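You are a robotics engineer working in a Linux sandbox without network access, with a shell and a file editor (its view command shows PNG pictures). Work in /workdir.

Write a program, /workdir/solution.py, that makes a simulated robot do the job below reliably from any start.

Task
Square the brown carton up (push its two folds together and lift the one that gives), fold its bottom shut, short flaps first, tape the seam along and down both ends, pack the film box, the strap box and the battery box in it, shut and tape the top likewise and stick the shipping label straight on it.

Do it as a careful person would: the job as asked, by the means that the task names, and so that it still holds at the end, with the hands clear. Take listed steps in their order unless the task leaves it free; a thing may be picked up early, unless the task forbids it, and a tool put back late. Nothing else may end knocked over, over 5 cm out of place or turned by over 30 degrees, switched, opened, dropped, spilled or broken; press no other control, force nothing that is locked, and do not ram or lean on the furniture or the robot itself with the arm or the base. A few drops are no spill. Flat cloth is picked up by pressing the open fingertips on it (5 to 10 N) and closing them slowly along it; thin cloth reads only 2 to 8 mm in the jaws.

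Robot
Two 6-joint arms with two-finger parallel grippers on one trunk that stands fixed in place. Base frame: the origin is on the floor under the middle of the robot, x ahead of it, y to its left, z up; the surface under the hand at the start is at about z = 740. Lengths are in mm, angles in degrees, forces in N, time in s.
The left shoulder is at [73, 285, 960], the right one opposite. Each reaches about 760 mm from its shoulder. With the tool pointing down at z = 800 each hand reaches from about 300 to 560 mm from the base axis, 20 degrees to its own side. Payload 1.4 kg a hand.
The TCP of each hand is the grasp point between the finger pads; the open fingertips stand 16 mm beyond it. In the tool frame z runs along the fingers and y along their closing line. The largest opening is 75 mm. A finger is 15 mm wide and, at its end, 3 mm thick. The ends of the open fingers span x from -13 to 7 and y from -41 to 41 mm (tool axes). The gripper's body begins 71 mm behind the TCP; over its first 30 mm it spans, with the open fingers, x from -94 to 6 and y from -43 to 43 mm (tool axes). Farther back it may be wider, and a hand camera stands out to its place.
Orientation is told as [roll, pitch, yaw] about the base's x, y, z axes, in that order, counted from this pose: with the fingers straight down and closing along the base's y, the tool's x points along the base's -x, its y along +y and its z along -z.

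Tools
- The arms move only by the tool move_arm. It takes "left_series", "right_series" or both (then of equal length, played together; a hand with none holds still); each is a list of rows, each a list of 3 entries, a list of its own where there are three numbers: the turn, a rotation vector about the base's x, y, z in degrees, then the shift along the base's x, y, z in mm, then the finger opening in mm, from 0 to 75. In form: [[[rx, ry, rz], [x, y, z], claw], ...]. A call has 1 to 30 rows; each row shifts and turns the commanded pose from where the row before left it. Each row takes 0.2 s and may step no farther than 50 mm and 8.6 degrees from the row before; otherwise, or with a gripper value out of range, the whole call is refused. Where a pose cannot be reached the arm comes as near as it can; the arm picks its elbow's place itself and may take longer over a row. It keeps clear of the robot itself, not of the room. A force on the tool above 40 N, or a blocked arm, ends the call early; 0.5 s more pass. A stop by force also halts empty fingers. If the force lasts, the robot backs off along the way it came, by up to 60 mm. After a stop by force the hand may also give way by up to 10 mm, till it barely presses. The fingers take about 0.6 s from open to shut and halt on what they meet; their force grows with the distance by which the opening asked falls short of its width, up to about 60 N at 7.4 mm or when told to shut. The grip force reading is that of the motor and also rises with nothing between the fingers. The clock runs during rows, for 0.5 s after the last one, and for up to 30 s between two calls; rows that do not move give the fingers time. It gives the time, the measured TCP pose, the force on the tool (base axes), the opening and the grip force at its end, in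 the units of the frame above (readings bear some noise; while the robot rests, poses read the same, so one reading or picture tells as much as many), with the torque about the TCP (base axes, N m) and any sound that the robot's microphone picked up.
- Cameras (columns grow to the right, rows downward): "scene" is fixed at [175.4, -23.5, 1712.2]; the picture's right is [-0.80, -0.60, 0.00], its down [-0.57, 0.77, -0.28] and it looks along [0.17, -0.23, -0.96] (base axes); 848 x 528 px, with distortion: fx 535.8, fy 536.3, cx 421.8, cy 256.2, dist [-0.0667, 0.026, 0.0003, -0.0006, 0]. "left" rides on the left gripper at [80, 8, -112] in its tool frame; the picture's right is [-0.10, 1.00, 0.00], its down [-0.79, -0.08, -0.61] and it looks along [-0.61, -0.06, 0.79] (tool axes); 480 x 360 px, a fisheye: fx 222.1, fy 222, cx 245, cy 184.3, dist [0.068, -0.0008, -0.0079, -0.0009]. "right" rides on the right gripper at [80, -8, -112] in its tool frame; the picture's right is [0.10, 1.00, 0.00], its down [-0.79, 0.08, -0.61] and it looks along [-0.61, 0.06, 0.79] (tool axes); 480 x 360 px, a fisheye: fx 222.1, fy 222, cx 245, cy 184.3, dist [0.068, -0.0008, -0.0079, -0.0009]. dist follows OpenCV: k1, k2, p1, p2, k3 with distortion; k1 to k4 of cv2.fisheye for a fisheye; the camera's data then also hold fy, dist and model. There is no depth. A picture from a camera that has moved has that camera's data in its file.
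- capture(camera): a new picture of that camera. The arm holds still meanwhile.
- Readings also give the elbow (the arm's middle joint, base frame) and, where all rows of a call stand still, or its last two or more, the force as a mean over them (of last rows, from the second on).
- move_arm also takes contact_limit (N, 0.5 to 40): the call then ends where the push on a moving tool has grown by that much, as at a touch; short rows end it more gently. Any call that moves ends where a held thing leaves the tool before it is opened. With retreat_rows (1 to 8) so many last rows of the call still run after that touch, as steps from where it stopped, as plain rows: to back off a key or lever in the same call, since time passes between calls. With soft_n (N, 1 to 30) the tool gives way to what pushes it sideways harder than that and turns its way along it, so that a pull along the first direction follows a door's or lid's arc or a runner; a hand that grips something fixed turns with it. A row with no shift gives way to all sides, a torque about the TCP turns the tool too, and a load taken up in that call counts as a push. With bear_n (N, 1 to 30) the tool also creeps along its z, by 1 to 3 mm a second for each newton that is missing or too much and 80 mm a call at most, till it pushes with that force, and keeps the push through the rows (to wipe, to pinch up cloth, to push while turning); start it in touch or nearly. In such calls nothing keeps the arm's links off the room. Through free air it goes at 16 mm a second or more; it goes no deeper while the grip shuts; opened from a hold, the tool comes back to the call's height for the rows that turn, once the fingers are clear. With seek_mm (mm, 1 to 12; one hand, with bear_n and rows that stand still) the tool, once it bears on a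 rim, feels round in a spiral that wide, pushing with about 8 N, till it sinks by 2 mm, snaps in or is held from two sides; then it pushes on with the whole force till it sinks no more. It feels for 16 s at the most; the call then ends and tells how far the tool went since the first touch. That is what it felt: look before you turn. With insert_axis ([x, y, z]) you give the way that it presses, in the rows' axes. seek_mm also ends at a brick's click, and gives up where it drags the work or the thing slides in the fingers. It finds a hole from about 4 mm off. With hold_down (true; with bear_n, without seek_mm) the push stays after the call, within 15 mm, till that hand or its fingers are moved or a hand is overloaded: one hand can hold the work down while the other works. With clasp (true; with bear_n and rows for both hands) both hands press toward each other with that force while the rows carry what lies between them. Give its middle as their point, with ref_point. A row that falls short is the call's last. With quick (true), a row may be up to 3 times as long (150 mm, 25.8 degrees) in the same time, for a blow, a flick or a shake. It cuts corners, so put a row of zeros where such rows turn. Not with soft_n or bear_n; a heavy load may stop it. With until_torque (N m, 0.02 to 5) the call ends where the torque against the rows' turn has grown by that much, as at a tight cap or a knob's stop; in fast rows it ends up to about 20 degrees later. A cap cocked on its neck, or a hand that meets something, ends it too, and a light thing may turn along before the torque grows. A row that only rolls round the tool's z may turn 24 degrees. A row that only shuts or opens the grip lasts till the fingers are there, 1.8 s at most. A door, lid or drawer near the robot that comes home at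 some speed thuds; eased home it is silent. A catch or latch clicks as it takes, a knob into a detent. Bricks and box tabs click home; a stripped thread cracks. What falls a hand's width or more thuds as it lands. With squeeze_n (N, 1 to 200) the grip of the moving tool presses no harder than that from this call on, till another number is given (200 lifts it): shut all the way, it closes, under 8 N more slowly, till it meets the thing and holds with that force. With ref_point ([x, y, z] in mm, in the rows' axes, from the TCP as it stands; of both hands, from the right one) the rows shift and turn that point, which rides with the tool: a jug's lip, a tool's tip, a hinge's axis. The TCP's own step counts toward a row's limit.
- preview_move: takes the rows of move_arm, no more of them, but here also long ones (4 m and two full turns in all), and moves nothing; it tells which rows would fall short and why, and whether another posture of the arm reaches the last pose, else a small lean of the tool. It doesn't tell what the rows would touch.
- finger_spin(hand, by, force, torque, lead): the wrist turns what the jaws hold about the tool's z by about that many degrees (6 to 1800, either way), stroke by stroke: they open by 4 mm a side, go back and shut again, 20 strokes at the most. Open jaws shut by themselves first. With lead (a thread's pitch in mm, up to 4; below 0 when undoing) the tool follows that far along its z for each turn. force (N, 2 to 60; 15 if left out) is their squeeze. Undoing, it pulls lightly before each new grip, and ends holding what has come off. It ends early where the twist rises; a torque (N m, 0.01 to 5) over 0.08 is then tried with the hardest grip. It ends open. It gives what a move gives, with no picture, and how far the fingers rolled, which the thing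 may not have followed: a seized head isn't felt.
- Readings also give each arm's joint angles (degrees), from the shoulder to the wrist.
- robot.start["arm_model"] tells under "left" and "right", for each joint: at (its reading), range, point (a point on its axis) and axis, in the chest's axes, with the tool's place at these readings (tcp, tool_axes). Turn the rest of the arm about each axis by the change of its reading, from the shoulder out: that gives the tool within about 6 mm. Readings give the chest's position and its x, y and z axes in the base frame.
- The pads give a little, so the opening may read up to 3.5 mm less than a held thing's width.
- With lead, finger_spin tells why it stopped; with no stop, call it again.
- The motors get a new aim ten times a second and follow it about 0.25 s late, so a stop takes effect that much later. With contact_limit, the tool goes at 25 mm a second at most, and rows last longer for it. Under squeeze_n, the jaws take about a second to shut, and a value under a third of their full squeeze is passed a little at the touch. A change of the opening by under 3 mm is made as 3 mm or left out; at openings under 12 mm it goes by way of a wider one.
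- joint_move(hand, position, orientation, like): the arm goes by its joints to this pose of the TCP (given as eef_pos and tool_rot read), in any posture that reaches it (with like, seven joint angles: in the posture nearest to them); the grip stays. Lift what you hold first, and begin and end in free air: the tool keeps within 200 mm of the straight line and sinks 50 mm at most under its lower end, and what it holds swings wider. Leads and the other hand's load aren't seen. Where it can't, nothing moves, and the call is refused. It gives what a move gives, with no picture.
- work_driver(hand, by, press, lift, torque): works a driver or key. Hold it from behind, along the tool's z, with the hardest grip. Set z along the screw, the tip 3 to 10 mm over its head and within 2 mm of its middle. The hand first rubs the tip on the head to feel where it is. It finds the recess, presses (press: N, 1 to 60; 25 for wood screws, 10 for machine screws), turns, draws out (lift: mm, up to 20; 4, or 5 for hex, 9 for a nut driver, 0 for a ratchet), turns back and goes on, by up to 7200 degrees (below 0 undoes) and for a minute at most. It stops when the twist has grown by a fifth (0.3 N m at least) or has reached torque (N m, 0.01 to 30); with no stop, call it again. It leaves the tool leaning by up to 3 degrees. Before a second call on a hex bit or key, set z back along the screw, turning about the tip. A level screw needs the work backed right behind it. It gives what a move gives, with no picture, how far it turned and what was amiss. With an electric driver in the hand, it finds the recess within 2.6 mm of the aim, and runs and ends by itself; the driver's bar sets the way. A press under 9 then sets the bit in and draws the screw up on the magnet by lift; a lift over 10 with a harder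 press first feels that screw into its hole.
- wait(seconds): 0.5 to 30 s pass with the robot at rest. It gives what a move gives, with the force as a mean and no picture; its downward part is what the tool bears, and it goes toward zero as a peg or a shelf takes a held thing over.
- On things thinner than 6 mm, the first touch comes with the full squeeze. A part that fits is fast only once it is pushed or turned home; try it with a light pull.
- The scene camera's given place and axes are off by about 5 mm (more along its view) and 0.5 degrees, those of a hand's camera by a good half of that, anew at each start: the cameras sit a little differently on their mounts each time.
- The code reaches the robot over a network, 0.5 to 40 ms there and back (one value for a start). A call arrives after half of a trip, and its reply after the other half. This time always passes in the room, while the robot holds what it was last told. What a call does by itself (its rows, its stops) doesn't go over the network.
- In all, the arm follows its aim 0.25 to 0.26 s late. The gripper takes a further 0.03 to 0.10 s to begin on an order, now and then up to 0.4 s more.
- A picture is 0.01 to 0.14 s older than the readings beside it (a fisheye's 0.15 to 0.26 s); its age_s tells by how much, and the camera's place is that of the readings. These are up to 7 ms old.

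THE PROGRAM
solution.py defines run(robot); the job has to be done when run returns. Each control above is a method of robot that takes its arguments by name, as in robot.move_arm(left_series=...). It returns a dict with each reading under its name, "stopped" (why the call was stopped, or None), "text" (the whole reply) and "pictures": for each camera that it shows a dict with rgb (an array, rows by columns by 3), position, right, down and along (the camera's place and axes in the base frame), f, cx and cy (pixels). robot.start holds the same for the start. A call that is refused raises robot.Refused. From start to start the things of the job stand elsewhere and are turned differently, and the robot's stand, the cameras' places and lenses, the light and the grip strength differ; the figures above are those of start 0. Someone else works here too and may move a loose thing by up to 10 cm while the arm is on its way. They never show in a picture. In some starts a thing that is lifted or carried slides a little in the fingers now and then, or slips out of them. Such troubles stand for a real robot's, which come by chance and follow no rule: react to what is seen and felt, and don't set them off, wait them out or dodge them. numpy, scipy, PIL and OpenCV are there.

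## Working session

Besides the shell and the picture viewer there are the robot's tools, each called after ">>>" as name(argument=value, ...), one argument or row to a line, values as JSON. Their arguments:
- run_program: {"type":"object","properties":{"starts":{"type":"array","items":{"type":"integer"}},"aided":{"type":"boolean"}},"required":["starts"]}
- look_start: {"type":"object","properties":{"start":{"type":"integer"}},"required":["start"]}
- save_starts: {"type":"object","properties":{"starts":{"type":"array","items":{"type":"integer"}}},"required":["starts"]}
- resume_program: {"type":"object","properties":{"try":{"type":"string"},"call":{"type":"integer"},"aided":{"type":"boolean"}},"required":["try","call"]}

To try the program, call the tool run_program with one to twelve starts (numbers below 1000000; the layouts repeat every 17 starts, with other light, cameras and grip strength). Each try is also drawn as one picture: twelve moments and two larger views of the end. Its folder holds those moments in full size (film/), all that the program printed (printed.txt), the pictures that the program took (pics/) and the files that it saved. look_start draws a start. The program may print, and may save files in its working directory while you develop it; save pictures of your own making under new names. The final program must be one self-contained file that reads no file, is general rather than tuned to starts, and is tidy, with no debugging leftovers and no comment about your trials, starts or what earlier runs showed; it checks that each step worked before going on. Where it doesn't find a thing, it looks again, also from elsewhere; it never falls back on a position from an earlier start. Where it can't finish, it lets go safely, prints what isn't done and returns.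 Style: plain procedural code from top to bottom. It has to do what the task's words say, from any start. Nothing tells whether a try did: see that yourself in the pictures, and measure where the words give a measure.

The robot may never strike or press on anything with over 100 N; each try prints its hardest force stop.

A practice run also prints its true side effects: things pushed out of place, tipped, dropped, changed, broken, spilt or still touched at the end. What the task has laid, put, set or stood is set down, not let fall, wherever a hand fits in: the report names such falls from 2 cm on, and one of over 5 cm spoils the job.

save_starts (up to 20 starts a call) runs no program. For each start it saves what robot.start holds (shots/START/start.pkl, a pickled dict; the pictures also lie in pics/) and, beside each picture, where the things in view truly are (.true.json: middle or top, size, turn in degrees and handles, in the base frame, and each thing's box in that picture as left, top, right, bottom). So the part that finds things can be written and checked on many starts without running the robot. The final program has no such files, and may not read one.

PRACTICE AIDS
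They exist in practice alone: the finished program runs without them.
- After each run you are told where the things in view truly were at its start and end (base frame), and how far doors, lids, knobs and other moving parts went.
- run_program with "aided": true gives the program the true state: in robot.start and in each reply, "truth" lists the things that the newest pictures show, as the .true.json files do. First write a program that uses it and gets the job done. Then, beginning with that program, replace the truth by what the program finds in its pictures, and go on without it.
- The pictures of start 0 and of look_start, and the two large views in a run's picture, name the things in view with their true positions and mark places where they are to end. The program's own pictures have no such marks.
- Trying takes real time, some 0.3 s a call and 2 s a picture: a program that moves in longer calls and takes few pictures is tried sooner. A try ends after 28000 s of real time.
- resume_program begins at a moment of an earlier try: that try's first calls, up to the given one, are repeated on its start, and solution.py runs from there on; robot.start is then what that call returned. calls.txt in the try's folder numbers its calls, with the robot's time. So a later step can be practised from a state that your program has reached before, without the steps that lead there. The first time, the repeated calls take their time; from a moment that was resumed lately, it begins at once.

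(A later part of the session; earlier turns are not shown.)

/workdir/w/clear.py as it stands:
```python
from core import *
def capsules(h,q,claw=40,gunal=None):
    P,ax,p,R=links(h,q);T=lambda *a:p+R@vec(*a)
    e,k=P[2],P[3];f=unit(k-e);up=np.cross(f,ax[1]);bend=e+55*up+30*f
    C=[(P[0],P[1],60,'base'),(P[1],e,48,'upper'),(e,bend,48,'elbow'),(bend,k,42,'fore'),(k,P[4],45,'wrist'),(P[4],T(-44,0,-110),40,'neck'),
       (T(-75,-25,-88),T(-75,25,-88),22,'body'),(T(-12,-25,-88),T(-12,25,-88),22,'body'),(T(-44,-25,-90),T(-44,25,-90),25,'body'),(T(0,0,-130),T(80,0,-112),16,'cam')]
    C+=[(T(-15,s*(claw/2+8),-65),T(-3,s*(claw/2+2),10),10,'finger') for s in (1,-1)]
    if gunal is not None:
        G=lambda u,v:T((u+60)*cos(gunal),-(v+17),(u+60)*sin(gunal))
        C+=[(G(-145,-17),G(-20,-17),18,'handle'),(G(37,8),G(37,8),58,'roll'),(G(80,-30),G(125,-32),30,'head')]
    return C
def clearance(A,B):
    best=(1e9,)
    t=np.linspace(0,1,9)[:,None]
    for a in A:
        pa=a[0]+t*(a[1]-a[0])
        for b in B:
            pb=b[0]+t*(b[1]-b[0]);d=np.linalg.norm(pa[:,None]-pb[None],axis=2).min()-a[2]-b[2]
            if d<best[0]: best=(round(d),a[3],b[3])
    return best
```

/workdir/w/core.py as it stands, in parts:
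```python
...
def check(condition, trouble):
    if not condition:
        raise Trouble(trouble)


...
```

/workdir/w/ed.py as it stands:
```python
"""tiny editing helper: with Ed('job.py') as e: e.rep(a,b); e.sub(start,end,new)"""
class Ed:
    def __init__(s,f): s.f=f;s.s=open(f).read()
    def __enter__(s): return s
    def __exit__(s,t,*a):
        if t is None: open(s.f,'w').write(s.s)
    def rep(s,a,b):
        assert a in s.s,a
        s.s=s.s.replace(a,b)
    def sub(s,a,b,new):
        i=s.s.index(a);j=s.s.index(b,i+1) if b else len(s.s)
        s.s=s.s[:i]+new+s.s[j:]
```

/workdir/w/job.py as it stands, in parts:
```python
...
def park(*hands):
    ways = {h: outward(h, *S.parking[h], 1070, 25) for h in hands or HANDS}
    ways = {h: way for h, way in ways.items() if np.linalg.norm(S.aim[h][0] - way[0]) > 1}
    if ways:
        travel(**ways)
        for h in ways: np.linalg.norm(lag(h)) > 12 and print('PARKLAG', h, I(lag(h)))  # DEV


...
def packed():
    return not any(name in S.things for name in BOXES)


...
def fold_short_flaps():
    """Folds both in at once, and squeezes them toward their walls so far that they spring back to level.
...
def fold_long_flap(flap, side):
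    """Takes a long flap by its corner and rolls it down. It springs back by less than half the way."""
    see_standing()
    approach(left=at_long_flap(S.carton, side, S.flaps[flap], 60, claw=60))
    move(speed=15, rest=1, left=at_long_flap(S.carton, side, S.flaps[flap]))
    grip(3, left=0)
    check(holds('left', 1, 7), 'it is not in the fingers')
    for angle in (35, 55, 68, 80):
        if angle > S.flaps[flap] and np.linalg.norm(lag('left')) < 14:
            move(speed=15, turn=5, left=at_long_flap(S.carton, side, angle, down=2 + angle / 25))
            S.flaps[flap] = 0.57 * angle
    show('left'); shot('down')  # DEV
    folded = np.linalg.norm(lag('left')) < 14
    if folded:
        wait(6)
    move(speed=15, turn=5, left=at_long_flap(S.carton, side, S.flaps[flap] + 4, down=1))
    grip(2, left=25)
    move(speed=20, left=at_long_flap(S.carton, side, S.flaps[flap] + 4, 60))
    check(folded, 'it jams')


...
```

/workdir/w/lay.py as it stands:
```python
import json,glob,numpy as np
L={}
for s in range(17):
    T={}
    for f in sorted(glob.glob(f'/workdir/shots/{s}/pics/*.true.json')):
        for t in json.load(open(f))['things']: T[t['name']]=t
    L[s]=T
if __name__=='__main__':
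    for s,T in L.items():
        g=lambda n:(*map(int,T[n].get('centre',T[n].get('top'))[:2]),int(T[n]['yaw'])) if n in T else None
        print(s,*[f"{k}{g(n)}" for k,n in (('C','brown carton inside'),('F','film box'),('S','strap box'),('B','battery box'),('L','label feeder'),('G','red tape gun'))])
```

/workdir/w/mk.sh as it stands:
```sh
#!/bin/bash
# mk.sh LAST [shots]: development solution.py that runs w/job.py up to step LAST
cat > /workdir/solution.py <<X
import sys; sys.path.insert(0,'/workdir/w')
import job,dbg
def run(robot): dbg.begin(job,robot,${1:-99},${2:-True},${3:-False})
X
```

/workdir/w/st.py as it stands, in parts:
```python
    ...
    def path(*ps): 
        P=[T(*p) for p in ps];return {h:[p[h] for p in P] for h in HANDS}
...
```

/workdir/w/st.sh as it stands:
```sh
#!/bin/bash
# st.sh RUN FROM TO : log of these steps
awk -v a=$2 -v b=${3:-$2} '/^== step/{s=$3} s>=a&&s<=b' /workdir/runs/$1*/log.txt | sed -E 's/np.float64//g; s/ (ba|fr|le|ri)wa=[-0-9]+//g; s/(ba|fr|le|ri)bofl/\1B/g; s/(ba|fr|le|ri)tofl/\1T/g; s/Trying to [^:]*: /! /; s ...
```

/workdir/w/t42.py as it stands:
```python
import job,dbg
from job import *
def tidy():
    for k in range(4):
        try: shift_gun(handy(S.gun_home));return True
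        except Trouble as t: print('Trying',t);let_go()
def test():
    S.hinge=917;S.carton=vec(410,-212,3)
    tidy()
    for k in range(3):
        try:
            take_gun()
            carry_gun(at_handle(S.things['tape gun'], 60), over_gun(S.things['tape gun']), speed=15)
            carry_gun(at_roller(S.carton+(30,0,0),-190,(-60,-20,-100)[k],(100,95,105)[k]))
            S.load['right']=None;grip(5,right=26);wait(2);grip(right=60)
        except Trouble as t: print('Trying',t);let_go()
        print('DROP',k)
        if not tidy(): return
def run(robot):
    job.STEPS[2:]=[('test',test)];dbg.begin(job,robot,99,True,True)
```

```bash
cd /workdir/w; ./st.sh 104 17 19
```

```text
== step 17 call 429 t 904.6
  scene [427 -197 -2] q0.66 standing  [358 -208 792] 87.0 90
  right [430 -196 -2] q0.72 standing  frB=90 leB=90 riB=90 riT=1 [358 -208 792] 87.0 90
 l tip[433 -98 809] err[5 -10 11][-3 -1 0] F[1 -1 6] w74.9
 r tip[417 -302 798] err[-1 2 0][1 0 0] F[0 1 6] w74.9
    arc  baB=90 frB=90 leB=90 leT=129 riB=90 riT=118 [358 -207 792] 87.0 90
 l tip[430 -103 811] err[5 -10 7][-2 -2 1] F[-5 7 3] w33.8
 r tip[414 -290 802] err[-2 8 -2][1 1 0] F[6 -1 0] w39.1
    short  baB=90 frB=90 leB=90 leT=134 riB=90 riT=132 [358 -208 792] 87.0 90
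 l tip[431 -104 811] err[6 -10 7][-2 -2 1] F[-2 2 4] w33.4
 r tip[413 -291 802] err[-3 7 -2][1 1 0] F[4 -1 -1] w38.8
    held  baB=90 frB=90 leB=90 leT=134 riB=90 riT=132 [357 -208 792] 87.0 90
== step 18 call 447 t 970.6
  scene [426 -196 -3] q0.73 standing  [357 -208 792] 87.0 90
 l tip[448 -113 851] err[-5 0 -3][0 1 -1] F[-3 2 8] w2.7
    down  baB=90 baT=80 frB=90 leB=90 leT=89 riB=90 riT=91 [358 -210 793] 87.0 90
== step 19 call 465 t 1009.9
  scene [430 -194 0] q0.75 standing  [361 -209 792] 89.0 90
 l tip[415 -111 855] err[7 -1 1][0 -1 2] F[-3 2 7] w2.7
    down  baB=90 baT=44 frB=90 frT=79 leB=90 leT=89 riB=90 riT=89 [367 -214 792] 91.0 90
```

```bash
cd /workdir/w; python3 - <<'E'
from ed import Ed
with Ed('job.py') as e:
    e.rep("""    check(folded, 'it jams')""","""    if not folded and flap == 'far':
        fold_short_flaps()
    check(folded, 'it jams on the short flaps')""")
E
cat dry4.sh; cat > /workdir/solution.py <<'E'
import sys; sys.path.insert(0,'/workdir/w')
from t42 import run
E
```

```text
#!/bin/bash
# dry4.sh "a b" "c d": two dry runs side by side
sed 's#/tmp/dry#/tmp/dry2#g' dry.py > dry2.py
python3 dry.py $1 > /tmp/d1.txt 2>&1 & python3 dry2.py $2 > /tmp/d2.txt 2>&1; wait; cat /tmp/d1.txt /tmp/d2.txt
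```

>>> run_program(
  starts=[57,66,68,73],
  aided=true,
)

```text
start 57: the program ran to its end; ended at 428 s after 217 calls; force stops 0; side effects: none; picture: runs/105_start57/film.png
truly, at the start (base frame, mm): brown carton middle [400.0, -205.0, 742.0], turned -90.0 degrees; film box middle [585.0, -34.0, 759.0], turned -140.0 degrees; brown carton inside top [355.0, -205.0, 818.0], turned -90.0 degrees; strap box middle [379.0, -10.0, 760.0], turned -82.0 degrees; battery box middle [251.0, 42.0, 755.0], turned 142.0 degrees; shipping label middle [505.0, 100.0, 815.0], turned -90.0 degrees; brown carton back bottom flap middle [311.0, -355.0, 751.0], turned to 0.0 degrees (shut 90.0, open 0.0); brown carton front bottom flap middle [311.0, -205.0, 742.0], turned to 0.0 degrees (shut 90.0, open 0.0); brown carton left bottom flap middle [315.0, -170.0, 748.0], turned to 0.0 degrees (shut 90.0, open 0.0); brown carton back wall middle [400.0, -355.0, 751.0], turned to 178.0 degrees (shut 90.0, open 0.0); brown carton left wall middle [400.0, -170.0, 748.0], turned to 2.0 degrees (shut 90.0, open 0.0); brown carton back top flap middle [489.0, -355.0, 751.0], turned to 0.0 degrees (shut 90.0, open 0.0); brown carton front top flap middle [489.0, -205.0, 742.0], turned to 0.0 degrees (shut 90.0, open 0.0); brown carton left top flap middle [485.0, -170.0, 748.0], turned to 0.0 degrees (shut 90.0, open 0.0); label feeder middle [531.0, 100.0, 777.0], turned -90.0 degrees; red tape gun middle [414.0, -616.0, 769.0], turned 10.0 degrees
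truly, at the end (base frame, mm): brown carton middle [413.0, -195.0, 742.0], turned -96.0 degrees; film box middle [585.0, -34.0, 759.0], turned -140.0 degrees; brown carton inside top [368.0, -191.0, 818.0], turned -96.0 degrees; strap box middle [379.0, -10.0, 760.0], turned -82.0 degrees; battery box middle [251.0, 42.0, 755.0], turned 142.0 degrees; shipping label middle [505.0, 100.0, 815.0], turned -90.0 degrees
truly, parts that move: brown carton back bottom flap turns from 90 (shut) to 0 (open) degrees: 0 at the start, 0 to 0.6 on the way, 0.2 at the end; brown carton front bottom flap turns from 90 (shut) to 0 (open) degrees: 0 at the start, 0 to 0.1 on the way, 0.1 at the end; brown carton left bottom flap turns from 90 (shut) to 0 (open) degrees: 0 at the start, 0 to 0.3 on the way, 0.2 at the end; brown carton back wall turns from 90 (shut) to 0 (open) degrees: 178 at the start, 178 to 178 on the way, 178 at the end; brown carton left wall turns from 90 (shut) to 0 (open) degrees: 2 at the start, 2 to 2 on the way, 2 at the end; brown carton back top flap turns from 90 (shut) to 0 (open) degrees: 0 at the start, -1 to 0.3 on the way, 0.2 at the end; brown carton front top flap turns from 90 (shut) to 0 (open) degrees: 0 at the start, 0 to 0.9 on the way, 0.7 at the end; brown carton left top flap turns from 90 (shut) to 0 (open) degrees: 0 at the start, -0.6 to 0.1 on the way, -0.5 at the end

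start 66: the program ran to its end; ended at 328 s after 170 calls; force stops 0; side effects: order gun on the floor; picture: runs/105_start66/film.png
truly, at the start (base frame, mm): film box middle [684.0, 59.0, 759.0], turned 25.0 degrees; brown carton inside top [466.0, -91.0, 818.0], turned -99.0 degrees; strap box middle [438.0, 132.0, 760.0], turned -30.0 degrees; battery box middle [488.0, 291.0, 755.0], turned -56.0 degrees; shipping label middle [651.0, 192.0, 815.0], turned -80.0 degrees; brown carton front bottom flap middle [422.0, -84.0, 742.0], turned to 0.0 degrees (shut 90.0, open 0.0); brown carton left bottom flap middle [432.0, -50.0, 748.0], turned to 0.0 degrees (shut 90.0, open 0.0); brown carton back bottom flap middle [398.0, -232.0, 751.0], turned to 0.0 degrees (shut 90.0, open 0.0); brown carton left wall middle [516.0, -64.0, 748.0], turned to 2.0 degrees (shut 90.0, open 0.0); brown carton back wall middle [486.0, -246.0, 751.0], turned to 178.0 degrees (shut 90.0, open 0.0); brown carton left top flap middle [599.0, -77.0, 748.0], turned to 0.0 degrees (shut 90.0, open 0.0); brown carton front top flap middle [598.0, -113.0, 742.0], turned to 0.0 degrees (shut 90.0, open 0.0); brown carton back top flap middle [574.0, -261.0, 751.0], turned to 0.0 degrees (shut 90.0, open 0.0)
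truly, at the end (base frame, mm): brown carton middle [510.0, -98.0, 742.0], turned -99.0 degrees; film box middle [684.0, 59.0, 759.0], turned 25.0 degrees; brown carton inside top [466.0, -91.0, 818.0], turned -99.0 degrees; strap box middle [438.0, 132.0, 760.0], turned -30.0 degrees; battery box middle [488.0, 291.0, 755.0], turned -56.0 degrees; shipping label middle [651.0, 192.0, 815.0], turned -80.0 degrees
truly, parts that move: brown carton front bottom flap turns from 90 (shut) to 0 (open) degrees: 0 at the start, 0 to 0 on the way, 0 at the end; brown carton left bottom flap turns from 90 (shut) to 0 (open) degrees: 0 at the start, 0 to 0 on the way, 0 at the end; brown carton back bottom flap turns from 90 (shut) to 0 (open) degrees: 0 at the start, 0 to 0 on the way, 0 at the end; brown carton left wall turns from 90 (shut) to 0 (open) degrees: 2 at the start, 2 to 2 on the way, 2 at the end; brown carton back wall turns from 90 (shut) to 0 (open) degrees: 178 at the start, 178 to 178 on the way, 178 at the end; brown carton left top flap turns from 90 (shut) to 0 (open) degrees: 0 at the start, 0 to 0 on the way, 0 at the end; brown carton front top flap turns from 90 (shut) to 0 (open) degrees: 0 at the start, 0 to 0 on the way, 0 at the end; brown carton back top flap turns from 90 (shut) to 0 (open) degrees: 0 at the start, 0 to 0 on the way, 0 at the end

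start 68: the program ran to its end; ended at 507 s after 260 calls; force stops 0; side effects: none; picture: runs/105_start68/film.png
truly, at the start (base frame, mm): brown carton middle [317.0, -256.0, 742.0], turned -66.0 degrees; film box middle [485.0, -88.0, 759.0], turned 177.0 degrees; brown carton inside top [276.0, -274.0, 818.0], turned -66.0 degrees; strap box middle [314.0, -70.0, 760.0], turned 33.0 degrees; battery box middle [304.0, 76.0, 755.0], turned 45.0 degrees; shipping label middle [493.0, 83.0, 815.0], turned -116.0 degrees; brown carton back bottom flap middle [298.0, -429.0, 751.0], turned to 0.0 degrees (shut 90.0, open 0.0); brown carton back wall middle [379.0, -392.0, 751.0], turned to 178.0 degrees (shut 90.0, open 0.0); brown carton front bottom flap middle [236.0, -293.0, 742.0], turned to 0.0 degrees (shut 90.0, open 0.0); brown carton back top flap middle [460.0, -355.0, 751.0], turned to 0.0 degrees (shut 90.0, open 0.0); brown carton left bottom flap middle [225.0, -259.0, 748.0], turned to 0.0 degrees (shut 90.0, open 0.0); brown carton left wall middle [302.0, -224.0, 748.0], turned to 2.0 degrees (shut 90.0, open 0.0); brown carton front top flap middle [398.0, -219.0, 742.0], turned to 0.0 degrees (shut 90.0, open 0.0); brown carton left top flap middle [380.0, -189.0, 748.0], turned to 0.0 degrees (shut 90.0, open 0.0); red tape gun middle [364.0, -666.0, 769.0], turned 10.0 degrees; label feeder middle [516.0, 72.0, 777.0], turned -116.0 degrees
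truly, at the end (base frame, mm): brown carton middle [337.0, -248.0, 742.0], turned -60.0 degrees; film box middle [485.0, -88.0, 759.0], turned 177.0 degrees; brown carton inside top [298.0, -270.0, 819.0], turned -60.0 degrees; strap box middle [314.0, -70.0, 760.0], turned 33.0 degrees; battery box middle [304.0, 76.0, 755.0], turned 45.0 degrees; shipping label middle [493.0, 83.0, 815.0], turned -116.0 degrees
truly, parts that move: brown carton back bottom flap turns from 90 (shut) to 0 (open) degrees: 0 at the start, 0 to 0.5 on the way, 0.5 at the end; brown carton back wall turns from 90 (shut) to 0 (open) degrees: 178 at the start, 178 to 178 on the way, 178 at the end; brown carton front bottom flap turns from 90 (shut) to 0 (open) degrees: 0 at the start, 0 to 0 on the way, 0 at the end; brown carton back top flap turns from 90 (shut) to 0 (open) degrees: 0 at the start, 0 to 0.4 on the way, 0.4 at the end; brown carton left bottom flap turns from 90 (shut) to 0 (open) degrees: 0 at the start, 0 to 0.2 on the way, 0.1 at the end; brown carton left wall turns from 90 (shut) to 0 (open) degrees: 2 at the start, 2 to 2 on the way, 2 at the end; brown carton front top flap turns from 90 (shut) to 0 (open) degrees: 0 at the start, 0 to 0.8 on the way, 0.5 at the end; brown carton left top flap turns from 90 (shut) to 0 (open) degrees: 0 at the start, -0.4 to 0 on the way, -0.2 at the end

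start 73: the program ran to its end; ended at 656 s after 318 calls; force stops 0; side effects: order left bottom is still touched; picture: runs/105_start73/film.png
truly, at the start (base frame, mm): brown carton middle [360.0, -220.0, 742.0], turned -78.0 degrees; film box middle [563.0, -100.0, 759.0], turned -13.0 degrees; brown carton inside top [316.0, -230.0, 818.0], turned -78.0 degrees; strap box middle [355.0, -21.0, 760.0], turned -143.0 degrees; battery box middle [267.0, 148.0, 755.0], turned -52.0 degrees; shipping label middle [496.0, 157.0, 815.0], turned -104.0 degrees; brown carton left bottom flap middle [270.0, -204.0, 748.0], turned to 0.0 degrees (shut 90.0, open 0.0); brown carton front bottom flap middle [273.0, -239.0, 742.0], turned to 0.0 degrees (shut 90.0, open 0.0); brown carton left wall middle [353.0, -186.0, 748.0], turned to 2.0 degrees (shut 90.0, open 0.0); brown carton back bottom flap middle [305.0, -385.0, 751.0], turned to 0.0 degrees (shut 90.0, open 0.0); brown carton back wall middle [392.0, -367.0, 751.0], turned to 178.0 degrees (shut 90.0, open 0.0); brown carton left top flap middle [436.0, -168.0, 748.0], turned to 0.0 degrees (shut 90.0, open 0.0); brown carton front top flap middle [447.0, -202.0, 742.0], turned to 0.0 degrees (shut 90.0, open 0.0); brown carton back top flap middle [478.0, -348.0, 751.0], turned to 0.0 degrees (shut 90.0, open 0.0); label feeder middle [521.0, 151.0, 777.0], turned -104.0 degrees; red tape gun middle [414.0, -616.0, 769.0], turned 10.0 degrees
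truly, at the end (base frame, mm): brown carton middle [300.0, -90.0, 779.0], turned -62.0 degrees; film box middle [563.0, -100.0, 759.0], turned -13.0 degrees; brown carton inside top [263.0, -122.0, 853.0], turned -62.0 degrees; strap box middle [355.0, -19.0, 760.0], turned -145.0 degrees; battery box middle [267.0, 148.0, 755.0], turned -52.0 degrees; shipping label middle [496.0, 157.0, 815.0], turned -104.0 degrees
truly, parts that move: brown carton left bottom flap turns from 90 (shut) to 0 (open) degrees: 0 at the start, 0 to 0.7 on the way, 0.7 at the end; brown carton front bottom flap turns from 90 (shut) to 0 (open) degrees: 0 at the start, -0.3 to 0 on the way, -0.3 at the end; brown carton left wall turns from 90 (shut) to 0 (open) degrees: 2 at the start, 2 to 2 on the way, 2 at the end; brown carton back bottom flap turns from 90 (shut) to 0 (open) degrees: 0 at the start, -1.3 to 0.1 on the way, -0.8 at the end; brown carton back wall turns from 90 (shut) to 0 (open) degrees: 178 at the start, 178 to 178 on the way, 178 at the end; brown carton left top flap turns from 90 (shut) to 0 (open) degrees: 0 at the start, 0 to 0.4 on the way, 0.3 at the end; brown carton front top flap turns from 90 (shut) to 0 (open) degrees: 0 at the start, -0.1 to 0 on the way, -0.1 at the end; brown carton back top flap turns from 90 (shut) to 0 (open) degrees: 0 at the start, 0 to 0.2 on the way, 0.2 at the end
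```

```bash
cd /workdir/w; for s in 57 66 68 73; do echo "== $s"; sed -n '/== step 2/,$p' ../runs/105_start$s/log.txt | grep -v "^ r tip\|^  hang\|^  over\|^  laid" | sed 's/  see tape gun//; s/UNREACH.*/UNREACH/' | uniq -c | cut -c7-100 | head -70; done
```

```text
== 57
1 == step 2 call 54 t 85.3
1  scene [407 -606 11] q0.80  
1  right [410 -611 11] q0.85  true [414 -616 769] 10.0
1 DROP 0
1  scene [458 -456 116] q0.72 on its roll 
1  scene [333 -546 154] q0.82 face down true [339 -551 767] 153.0
1 fetch gun True 180 0 12
1  right [335 -544 152] q0.45  true [339 -551 767] 153.0
1  scene [420 -609 11] q0.80  
1  right [422 -613 11] q0.84  true [427 -619 769] 10.0
1 DROP 1
1  scene [448 -656 103] q0.66 on its roll 
1  scene [704 -650 84] q0.25 face down true [368 -684 789] 134.0
1  right [367 -682 134] q0.44 on its roll true [368 -684 789] 134.0
1  left [328 -753 -97] q0.25 on its roller true [368 -684 789] 134.0
1  right [367 -682 133] q0.45 on its roll true [368 -684 789] 134.0
1  right [396 386 168] q0.25 face down 
1  left [356 478 159] q0.25 face down true [368 -684 789] 134.0
1  scene [421 -629 116] q0.77  
1 fetch gun False 180 10 12
1  right [426 -637 116] q0.21  true [428 -637 769] 115.0
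1  scene [421 -629 116] q0.77  
1  scene [421 -613 23] q0.80  
1  right [423 -618 21] q0.60  true [428 -622 769] 21.0
1  scene [411 -596 13] q0.79  
1  right [413 -600 12] q0.83  true [418 -605 769] 11.0
1 DROP 2
1  scene [424 -355 98] q0.66 on its roll 
1 Trying the tape gun is out of reach
1  scene [424 -358 98] q0.67 on its roll 
1 Trying the tape gun is out of reach
1  scene [424 -358 98] q0.67 on its roll 
1 Trying the tape gun is out of reach
1  scene [424 -358 98] q0.67 on its roll 
1 Trying the tape gun is out of reach
1 The carton is packed, taped and labelled.
1 END t 423.9 calls 217
== 66
1 == step 2 call 54 t 84.4
1  scene [564 -511 11] q0.76  
1  right [571 -510 11] q0.67  true [564 -516 769] 10.0
1  scene [482 -479 12] q0.78  
1  right [485 -479 11] q0.67  true [481 -484 769] 11.0
1 DROP 0
1  scene [912 -318 168] q0.25 face down 
1  right [902 70 24] q0.25 face down 
1  left [468 -554 168] q0.00 face down 
1  right [904 78 26] q0.25 face down 
1  right [904 58 21] q0.25 face down 
1  left [772 -686 -48] q0.00 face down 
1 Trying the tape gun is nowhere to be seen
1  scene [864 -570 86] q0.25 face down 
1  right [899 70 28] q0.24 face down 
1  left [460 -542 168] q0.00 face down 
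1  right [902 78 24] q0.24 face down 
1  right [912 60 20] q0.25 face down 
1  left [788 -702 -48] q0.00 face down 
1 Trying the tape gun is nowhere to be seen
1  scene [912 -318 168] q0.25 face down 
1  right [904 79 26] q0.25 face down 
1  left [460 -542 168] q0.00 face down 
1  right [904 74 27] q0.25 face down 
1  right [908 58 17] q0.25 face down 
1  left [772 -678 -48] q0.00 face down 
1 Trying the tape gun is nowhere to be seen
1  scene [864 -570 86] q0.25 face down 
1  right [904 73 27] q0.25 face down 
1  left [468 -550 168] q0.00 face down 
1  right [896 68 27] q0.23 face down 
1  right [904 54 18] q0.24 face down 
1  left [768 -678 -48] q0.00 face down 
1 Trying the tape gun is nowhere to be seen
1 The carton is packed, taped and labelled.
1 END t 327.8 calls 170
== 68
1 == step 2 call 54 t 84.2
1  scene [356 -659 11] q0.78  
1  right [359 -663 11] q0.83  true [364 -666 769] 10.0
1 DROP 0
1  scene [464 -455 92] q0.55 on its roll 
1  right [472 -460 87] q0.37 on its roll true [469 -457 796] 92.0
1  left [494 -514 -62] q0.32  
1  right [505 -448 62] q0.36  true [469 -457 796] 92.0
1  right [432 -422 6] q0.25 on its roller true [469 -457 796] 92.0
1  left [544 26 136] q0.23 face down 
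1  scene [372 -467 118] q0.80 on its roll 
1  scene [254 -539 139] q0.82 face down true [261 -541 769] 140.0
1 fetch gun True 180 0 12
1  right [258 -541 139] q0.44  true [261 -541 769] 140.0
1 STOP row 4 (right hand): the held thing left the tool
1 Trying an arm was stopped on its way
1  scene [372 -691 17] q0.78  
1  right [378 -698 16] q0.64  true [380 -699 769] 15.0
1  scene [357 -655 11] q0.78  
1  right [359 -657 11] q0.82  true [365 -662 769] 9.0
1 STOP row 9 (right hand): the held thing left the tool
1 Trying an arm was stopped on its way
1 DROP 1
1  scene [352 -698 33] q0.78  
1  right [357 -702 33] q0.29  true [360 -705 769] 32.0
1  scene [352 -698 33] q0.78  
1  scene [360 -653 11] q0.78  
1  right [362 -657 11] q0.85  true [368 -661 769] 10.0
1 DROP 2
1  scene [448 -425 87] q0.57 on its roll 
1  right [456 -418 75] q0.50  true [455 -422 797] 88.0
1  left [493 -490 -60] q0.41  
1  right [446 -419 81] q0.51  true [455 -422 797] 88.0
1  right [490 -420 57] q0.31  true [455 -422 797] 88.0
1  left [544 26 138] q0.24 face down 
1  scene [375 -423 106] q0.72 on its roll 
1  scene [254 -514 79] q0.69 face down true [260 -515 773] 79.0
1 fetch gun True 180 0 12
1  right [254 -517 79] q0.40  true [260 -515 773] 79.0
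1  scene [384 -662 12] q0.78  
1  right [388 -669 11] q0.70  true [393 -670 769] 11.0
1  scene [365 -651 12] q0.77  
1 The carton is packed, taped and labelled.
1 END t 507.1 calls 260
== 73
1 == step 2 call 54 t 85.2
1  scene [415 -614 11] q0.79  
1  right [418 -617 11] q0.83  true [414 -616 769] 10.0
1 DROP 0
1  scene [515 -626 87] q0.50 on its roll 
1  right [586 -620 -36] q0.25  true [515 -622 789] 85.0
1  left [568 -718 -64] q0.43  
1  right [588 -620 -37] q0.25  true [515 -622 789] 85.0
1  right [662 -582 18] q0.33 face down 
1  left [388 474 165] q0.25 face down 
1  scene [379 -621 117] q0.70 face down 
1 fetch gun True 180 0 12
1  right [383 -622 116] q0.24  true [378 -620 767] 117.0
1  scene [379 -621 117] q0.70 face down 
1  scene [437 -626 7] q0.78  
1  right [438 -630 6] q0.78  true [436 -627 769] 6.0
1  scene [421 -605 11] q0.80  
1  right [422 -609 11] q0.78  true [420 -607 769] 10.0
1 DROP 1
1  scene [436 -650 99] q0.56 on its roll 
1  right [824 30 27] q0.25 face down true [435 -646 789] 98.0
1  left [725 -618 73] q0.25 face down 
1  right [820 30 27] q0.25 face down true [435 -646 789] 98.0
1  right [114 70 -108] q0.25 face down 
1  left [388 400 168] q0.25 face down 
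1  scene [314 -675 135] q0.76 face down true [313 -673 767] 135.0
1 fetch gun True 180 0 12
1  right [320 -677 133] q0.25  true [313 -673 767] 135.0
1  scene [314 -675 135] q0.76 face down true [313 -673 767] 135.0
1  scene [448 -622 8] q0.78  
1  right [449 -626 7] q0.79  true [447 -624 769] 6.0
1  scene [420 -602 11] q0.79  
1  right [423 -606 11] q0.76  true [419 -604 769] 10.0
1 DROP 2
1  scene [453 -457 50] q0.54 on its roll 
1  right [456 -452 48] q0.55 on its roll true [453 -454 789] 48.0
1  left [514 -510 -76] q0.40  
1  right [458 -454 49] q0.55 on its roll true [453 -454 789] 48.0
1  right [469 -462 31] q0.49  true [453 -454 789] 48.0
1  left [396 458 162] q0.25 face down 
1  scene [400 -414 78] q0.55 on its roll 
1  right [400 -408 78] q0.57 on its roll true [398 -411 789] 77.0
1  left [394 -405 81] q0.49 on its roll 
1  right [400 -409 78] q0.56 on its roll true [398 -411 789] 77.0
1  right [413 -420 58] q0.44  true [398 -411 789] 77.0
1  left [372 470 159] q0.25 face down 
1  scene [332 -416 101] q0.75 face down 
1 fetch gun True 180 0 12
1  right [335 -418 98] q0.45  true [328 -414 772] 101.0
1  scene [434 -622 9] q0.79  
1 The carton is packed, taped and labelled.
1 END t 656.1 calls 318
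```

```bash
cd /workdir/w; ./mk.sh 99 True False; time ./dry4.sh "3" "10" | cut -c1-150 | tail -30
```

```text
  File "/workdir/w/job.py", line 690, in tape_end
    shift_gun(handy(S.gun_home))
    ~~~~~~~~~^^^^^^^^^^^^^^^^^^^
  File "/workdir/w/dry.py", line 58, in _sg
    _s(goal);job.find=o
    ~~^^^^^^
  File "/workdir/w/job.py", line 552, in shift_gun
    place, lie = S.things['tape gun'], S.lies['tape gun']
                                       ~~~~~~^^^^^^^^^^^^
KeyError: 'tape gun'
Traceback (most recent call last):
  File "/workdir/w/dry2.py", line 65, in <module>
    try: dbg.begin(job,Robot(K))
         ~~~~~~~~~^^^^^^^^^^^^^^
  File "/workdir/w/dbg.py", line 26, in begin
    try: job.run(Counted(robot))
         ~~~~~~~^^^^^^^^^^^^^^^^
  File "/workdir/w/job.py", line 1139, in run
    step(*arguments)
    ~~~~^^^^^^^^^^^^
  File "/workdir/w/job.py", line 690, in tape_end
    shift_gun(handy(S.gun_home))
    ~~~~~~~~~^^^^^^^^^^^^^^^^^^^
  File "/workdir/w/dry2.py", line 58, in _sg
    _s(goal);job.find=o
    ~~^^^^^^
  File "/workdir/w/job.py", line 552, in shift_gun
    place, lie = S.things['tape gun'], S.lies['tape gun']
                                       ~~~~~~^^^^^^^^^^^^
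KeyError: 'tape gun'
real	0m3.105s
user	0m5.109s
sys	0m0.089s
```

```bash
cd /workdir/w; cat dry.py
```

```text
"""dry run of job.py on an ideal robot with ideal sight. usage: dry.py [layouts]"""
import sys,os,io,pickle;sys.path.insert(0,'/workdir/w')
import job,dbg,core;from job import *
from lib import R2rpy
from lay import L
from clear import capsules,clearance
import traceback
os.makedirs('/tmp/dry',exist_ok=True);os.chdir('/tmp/dry')
GUN=pickle.load(open('/workdir/w/gun.pkl','rb'))
class Robot:
    Refused=ValueError
    def __init__(s,k): s.start=pickle.load(open(f'/workdir/shots/{k}/start.pkl','rb'));s.r=dict(s.start);s.P={h:(np.array(s.r[h+'_eef_pos']),rpy(*s.r[h+'_tool_rot'])) for h in HANDS}
    def rep(s): return dict(s.r,stopped=None,text='heard: rip')
    def move_arm(s,**k):
        for h in HANDS:
            if h+'_series' in k:
                rows=k[h+'_series'];assert 0<len(rows)<=30
                for a,b,c in rows: assert np.linalg.norm(a)<=8.6*(3 if k.get('quick') else 1) and np.linalg.norm(b)<=50*(3 if k.get('quick') else 1) and 0<=c<=75,(a,b,c)
                p,R=S.aim[h][:2];q=ik(h,p,R)[0];s.r[h+'_eef_pos']=p.tolist();s.r[h+'_tool_rot']=R2rpy(R).tolist();s.r[h+'_width']=rows[-1][2];s.r[h+'_joint angles']=np.insert(q,2,0).tolist()
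        for i in range(len(rows)):
            for h in HANDS:
                if h+'_series' in k: a,b,c=k[h+'_series'][i];s.P[h]=(s.P[h][0]+b,turned(a)@s.P[h][1])
            for h in HANDS:
                c=s.P[h][0]+s.P[h][1]@vec(80,0,-112)
                if h+'_series' in k and c[0]<197 and abs(c[1])<330 and c[2]<1000:
                    f=[f for f in traceback.extract_stack() if f.filename.endswith('job.py')][-1];print('GAP',f.name+':'+str(f.lineno)+h[0],round(c[0])-200,'trunk',f'{c[1]:.0f},{c[2]:.0f}')
            if np.linalg.norm(s.P['left'][0]-s.P['right'][0])<450 and (i%2 or i==len(rows)-1):
                g=clearance(*[capsules(h,ik(h,*s.P[h])[0],S.claw[h]) for h in HANDS])
                if g[0]<int(os.environ.get('G',45)):
                    f=[f for f in traceback.extract_stack() if f.filename.endswith('job.py')][-1];print('GAP',f.name+':'+str(f.lineno),*g)
        for h in HANDS:
            d=np.linalg.norm(s.P[h][0]-S.aim[h][0])
            if h+'_series' in k and len(rows)<30 and d>int(os.environ.get('LAG',999)):
                f=[f for f in traceback.extract_stack() if f.filename.endswith('job.py')][-1];print('GAP',f.name+':'+str(f.lineno)+h[0],-round(d),'lag','')
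        s.r['time']+=.5+.2*len(rows);return s.rep()
    def wait(s,seconds): s.r['time']+=seconds;return s.rep()
def survey():
    T=L[K];c=T['brown carton inside'];S.errors={};S.parking={h:(100*SIDE[h],260) for h in HANDS}
    S.carton=np.r_[(vec(*c['top'])+Rz(c['yaw']+90)@vec(45,0,0))[:2],c['yaw']+90];S.edge=GUN[K][0]-214
    S.things={n:vec(*T[n]['centre'][:2],T[n]['yaw']) for n in BOXES};S.things['tape gun']=vec(*GUN[K],10)
    t=T['shipping label'];S.things['label']=vec(*t['centre'][:2],t['yaw']+90);park();S.gun_home=S.things['tape gun']
def see_carton(shapes):
    park();f=sys._getframe(1);n=f.f_code.co_name
    if n=='square_up': return 90 if N.get(('fold',K)) else 0
    if len(shapes)==2: N[n]=N.get(n,-1)+1;return list(shapes)[N[n]%2]
    return list(shapes)[0]
N={}
job.STEPS[0]=('',survey);job.STEPS[1]=('',park);job.see_carton=see_carton;job.find=lambda *n:(park(),n==('tape gun',) and S.claw['right']==60 and S.things.update({'tape gun':sys._getframe(2).f_locals['goal']}) if n==('tape gun',) and sys._getframe(1).f_lineno and N.get('moved') else 0);job.still_there=lambda h,n:True;job.show=lambda *a:0
_f=job.fold_over;job.fold_over=lambda p:(_f(p),N.update({('fold',K):1}))
job.see_label=lambda near,*a:(travel(right=eased('right', at(frame_of(S.carton)(32, -70, 1010), rpy(0, 0, S.carton[2] + 90), claw=75))),near)[1];job.take=lambda c:0;job.spot=lambda *a:(0,0)
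_s=job.shift_gun
def _sg(goal):
    def fnd(*n):
        park()
        if N.get('c'): S.things['tape gun']=goal
        N['c']=1
    o=job.find;job.find=fnd;N['c']=0
    _s(goal);job.find=o
job.shift_gun=_sg
job.approach=travel;job.is_packed=lambda n:True;import itertools;C=itertools.count(2,2);job.unwound=lambda:next(C)
for n in ('holds','label_lies'): setattr(job,n,lambda *a,**k:True)
job.pivot=lambda *a:0;_l=itertools.cycle([False,True,True,False]);job.lies_on_side=lambda:(park(),next(_l))[1]
dbg.D.dry=True;out=sys.stdout
for K in map(int,sys.argv[1:]) if sys.argv[1:] else range(17):
    try: dbg.begin(job,Robot(K))
    finally: sys.stdout=out
    step='';o=[];cnt={};G={}
    for l in open('log.txt'):
        l=l.strip()
        if l.startswith('=='): step=l.split()[2]
        elif l.startswith('UNREACH'):
            k=(step,l.split()[1]);cnt[k]=cnt.get(k,0)+1
            if cnt[k]==1: o.append('\n     '+step+l[7:])
        elif l.startswith('GAP'):
            w=l.split();k=(step,w[1]);G[k]=min(G.get(k,(99,)),(int(w[2]),w[3],w[-1]))
        elif not l.startswith(tuple(os.environ.get('X','heard,clasp,direct,relay,END,roller,The').split(','))): o.append(l[:90])
    print(K,*o[:int(os.environ.get('N',14))],*[f'\n     GAP {k[0]} {k[1]} {g[0]} {g[1]}/{g[2]}' for k,g in G.items() if int(k[0])<17 or int(k[0])>23 or not os.environ.get('B')])
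```

```bash
cd /workdir/w; python3 - <<'E'
from ed import Ed
with Ed('dry.py') as e:
    e.rep("park();S.gun_home=S.things['tape gun']","park();S.gun_home=S.things['tape gun'];S.lies={k:'face up' for k in SHAPES}")
    e.rep("job.approach=travel;","job.approach=travel;job.hub_breadth=lambda:100;")
E
time ./dry4.sh "3" "10" | cut -c1-150 | tail -30
```

```text
3 squaring place [ 445. -170.    0.] work place [ 430. -180.    0.] Trying to pack the first long box: the strap box stood on its edge. Trying to pack
10 squaring place [ 445. -230.    0.] work place [ 450. -230.    0.] Trying to pack the first long box: the strap box stood on its edge. Trying to pac
real	0m5.516s
user	0m10.018s
sys	0m0.091s
```

```bash
cd /workdir/w; python3 - <<'E'
from ed import Ed
with Ed('dry.py') as e:
    e.rep("job.approach=travel;","job.approach=travel;job.width=lambda h:60 if h=='right' or S.hinge>900 or not job.packed() else 20;")
E
time B=1 ./dry4.sh "3 0" "10 13" | cut -c1-150 | tail -50
```

```text
3 squaring place [ 445. -170.    0.] work place [ 430. -180.    0.] label (-90, 15) 12
0 squaring place [ 420. -270.    0.] work place [ 400. -270.    0.] label (-90, 22) 11 
     GAP 3 stand_up:345r -20 trunk/-244,999
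10 squaring place [ 445. -230.    0.] work place [ 450. -230.    0.] label (-90, 15) 12
13 squaring place [ 445. -270.    0.] work place [ 400. -260.    0.] label (90, 15) 12 
     26 left [462. -75. 938.] [  31.   31.  109.  -15.   37. -119.]
real	0m31.783s
user	0m59.643s
sys	0m0.090s
```

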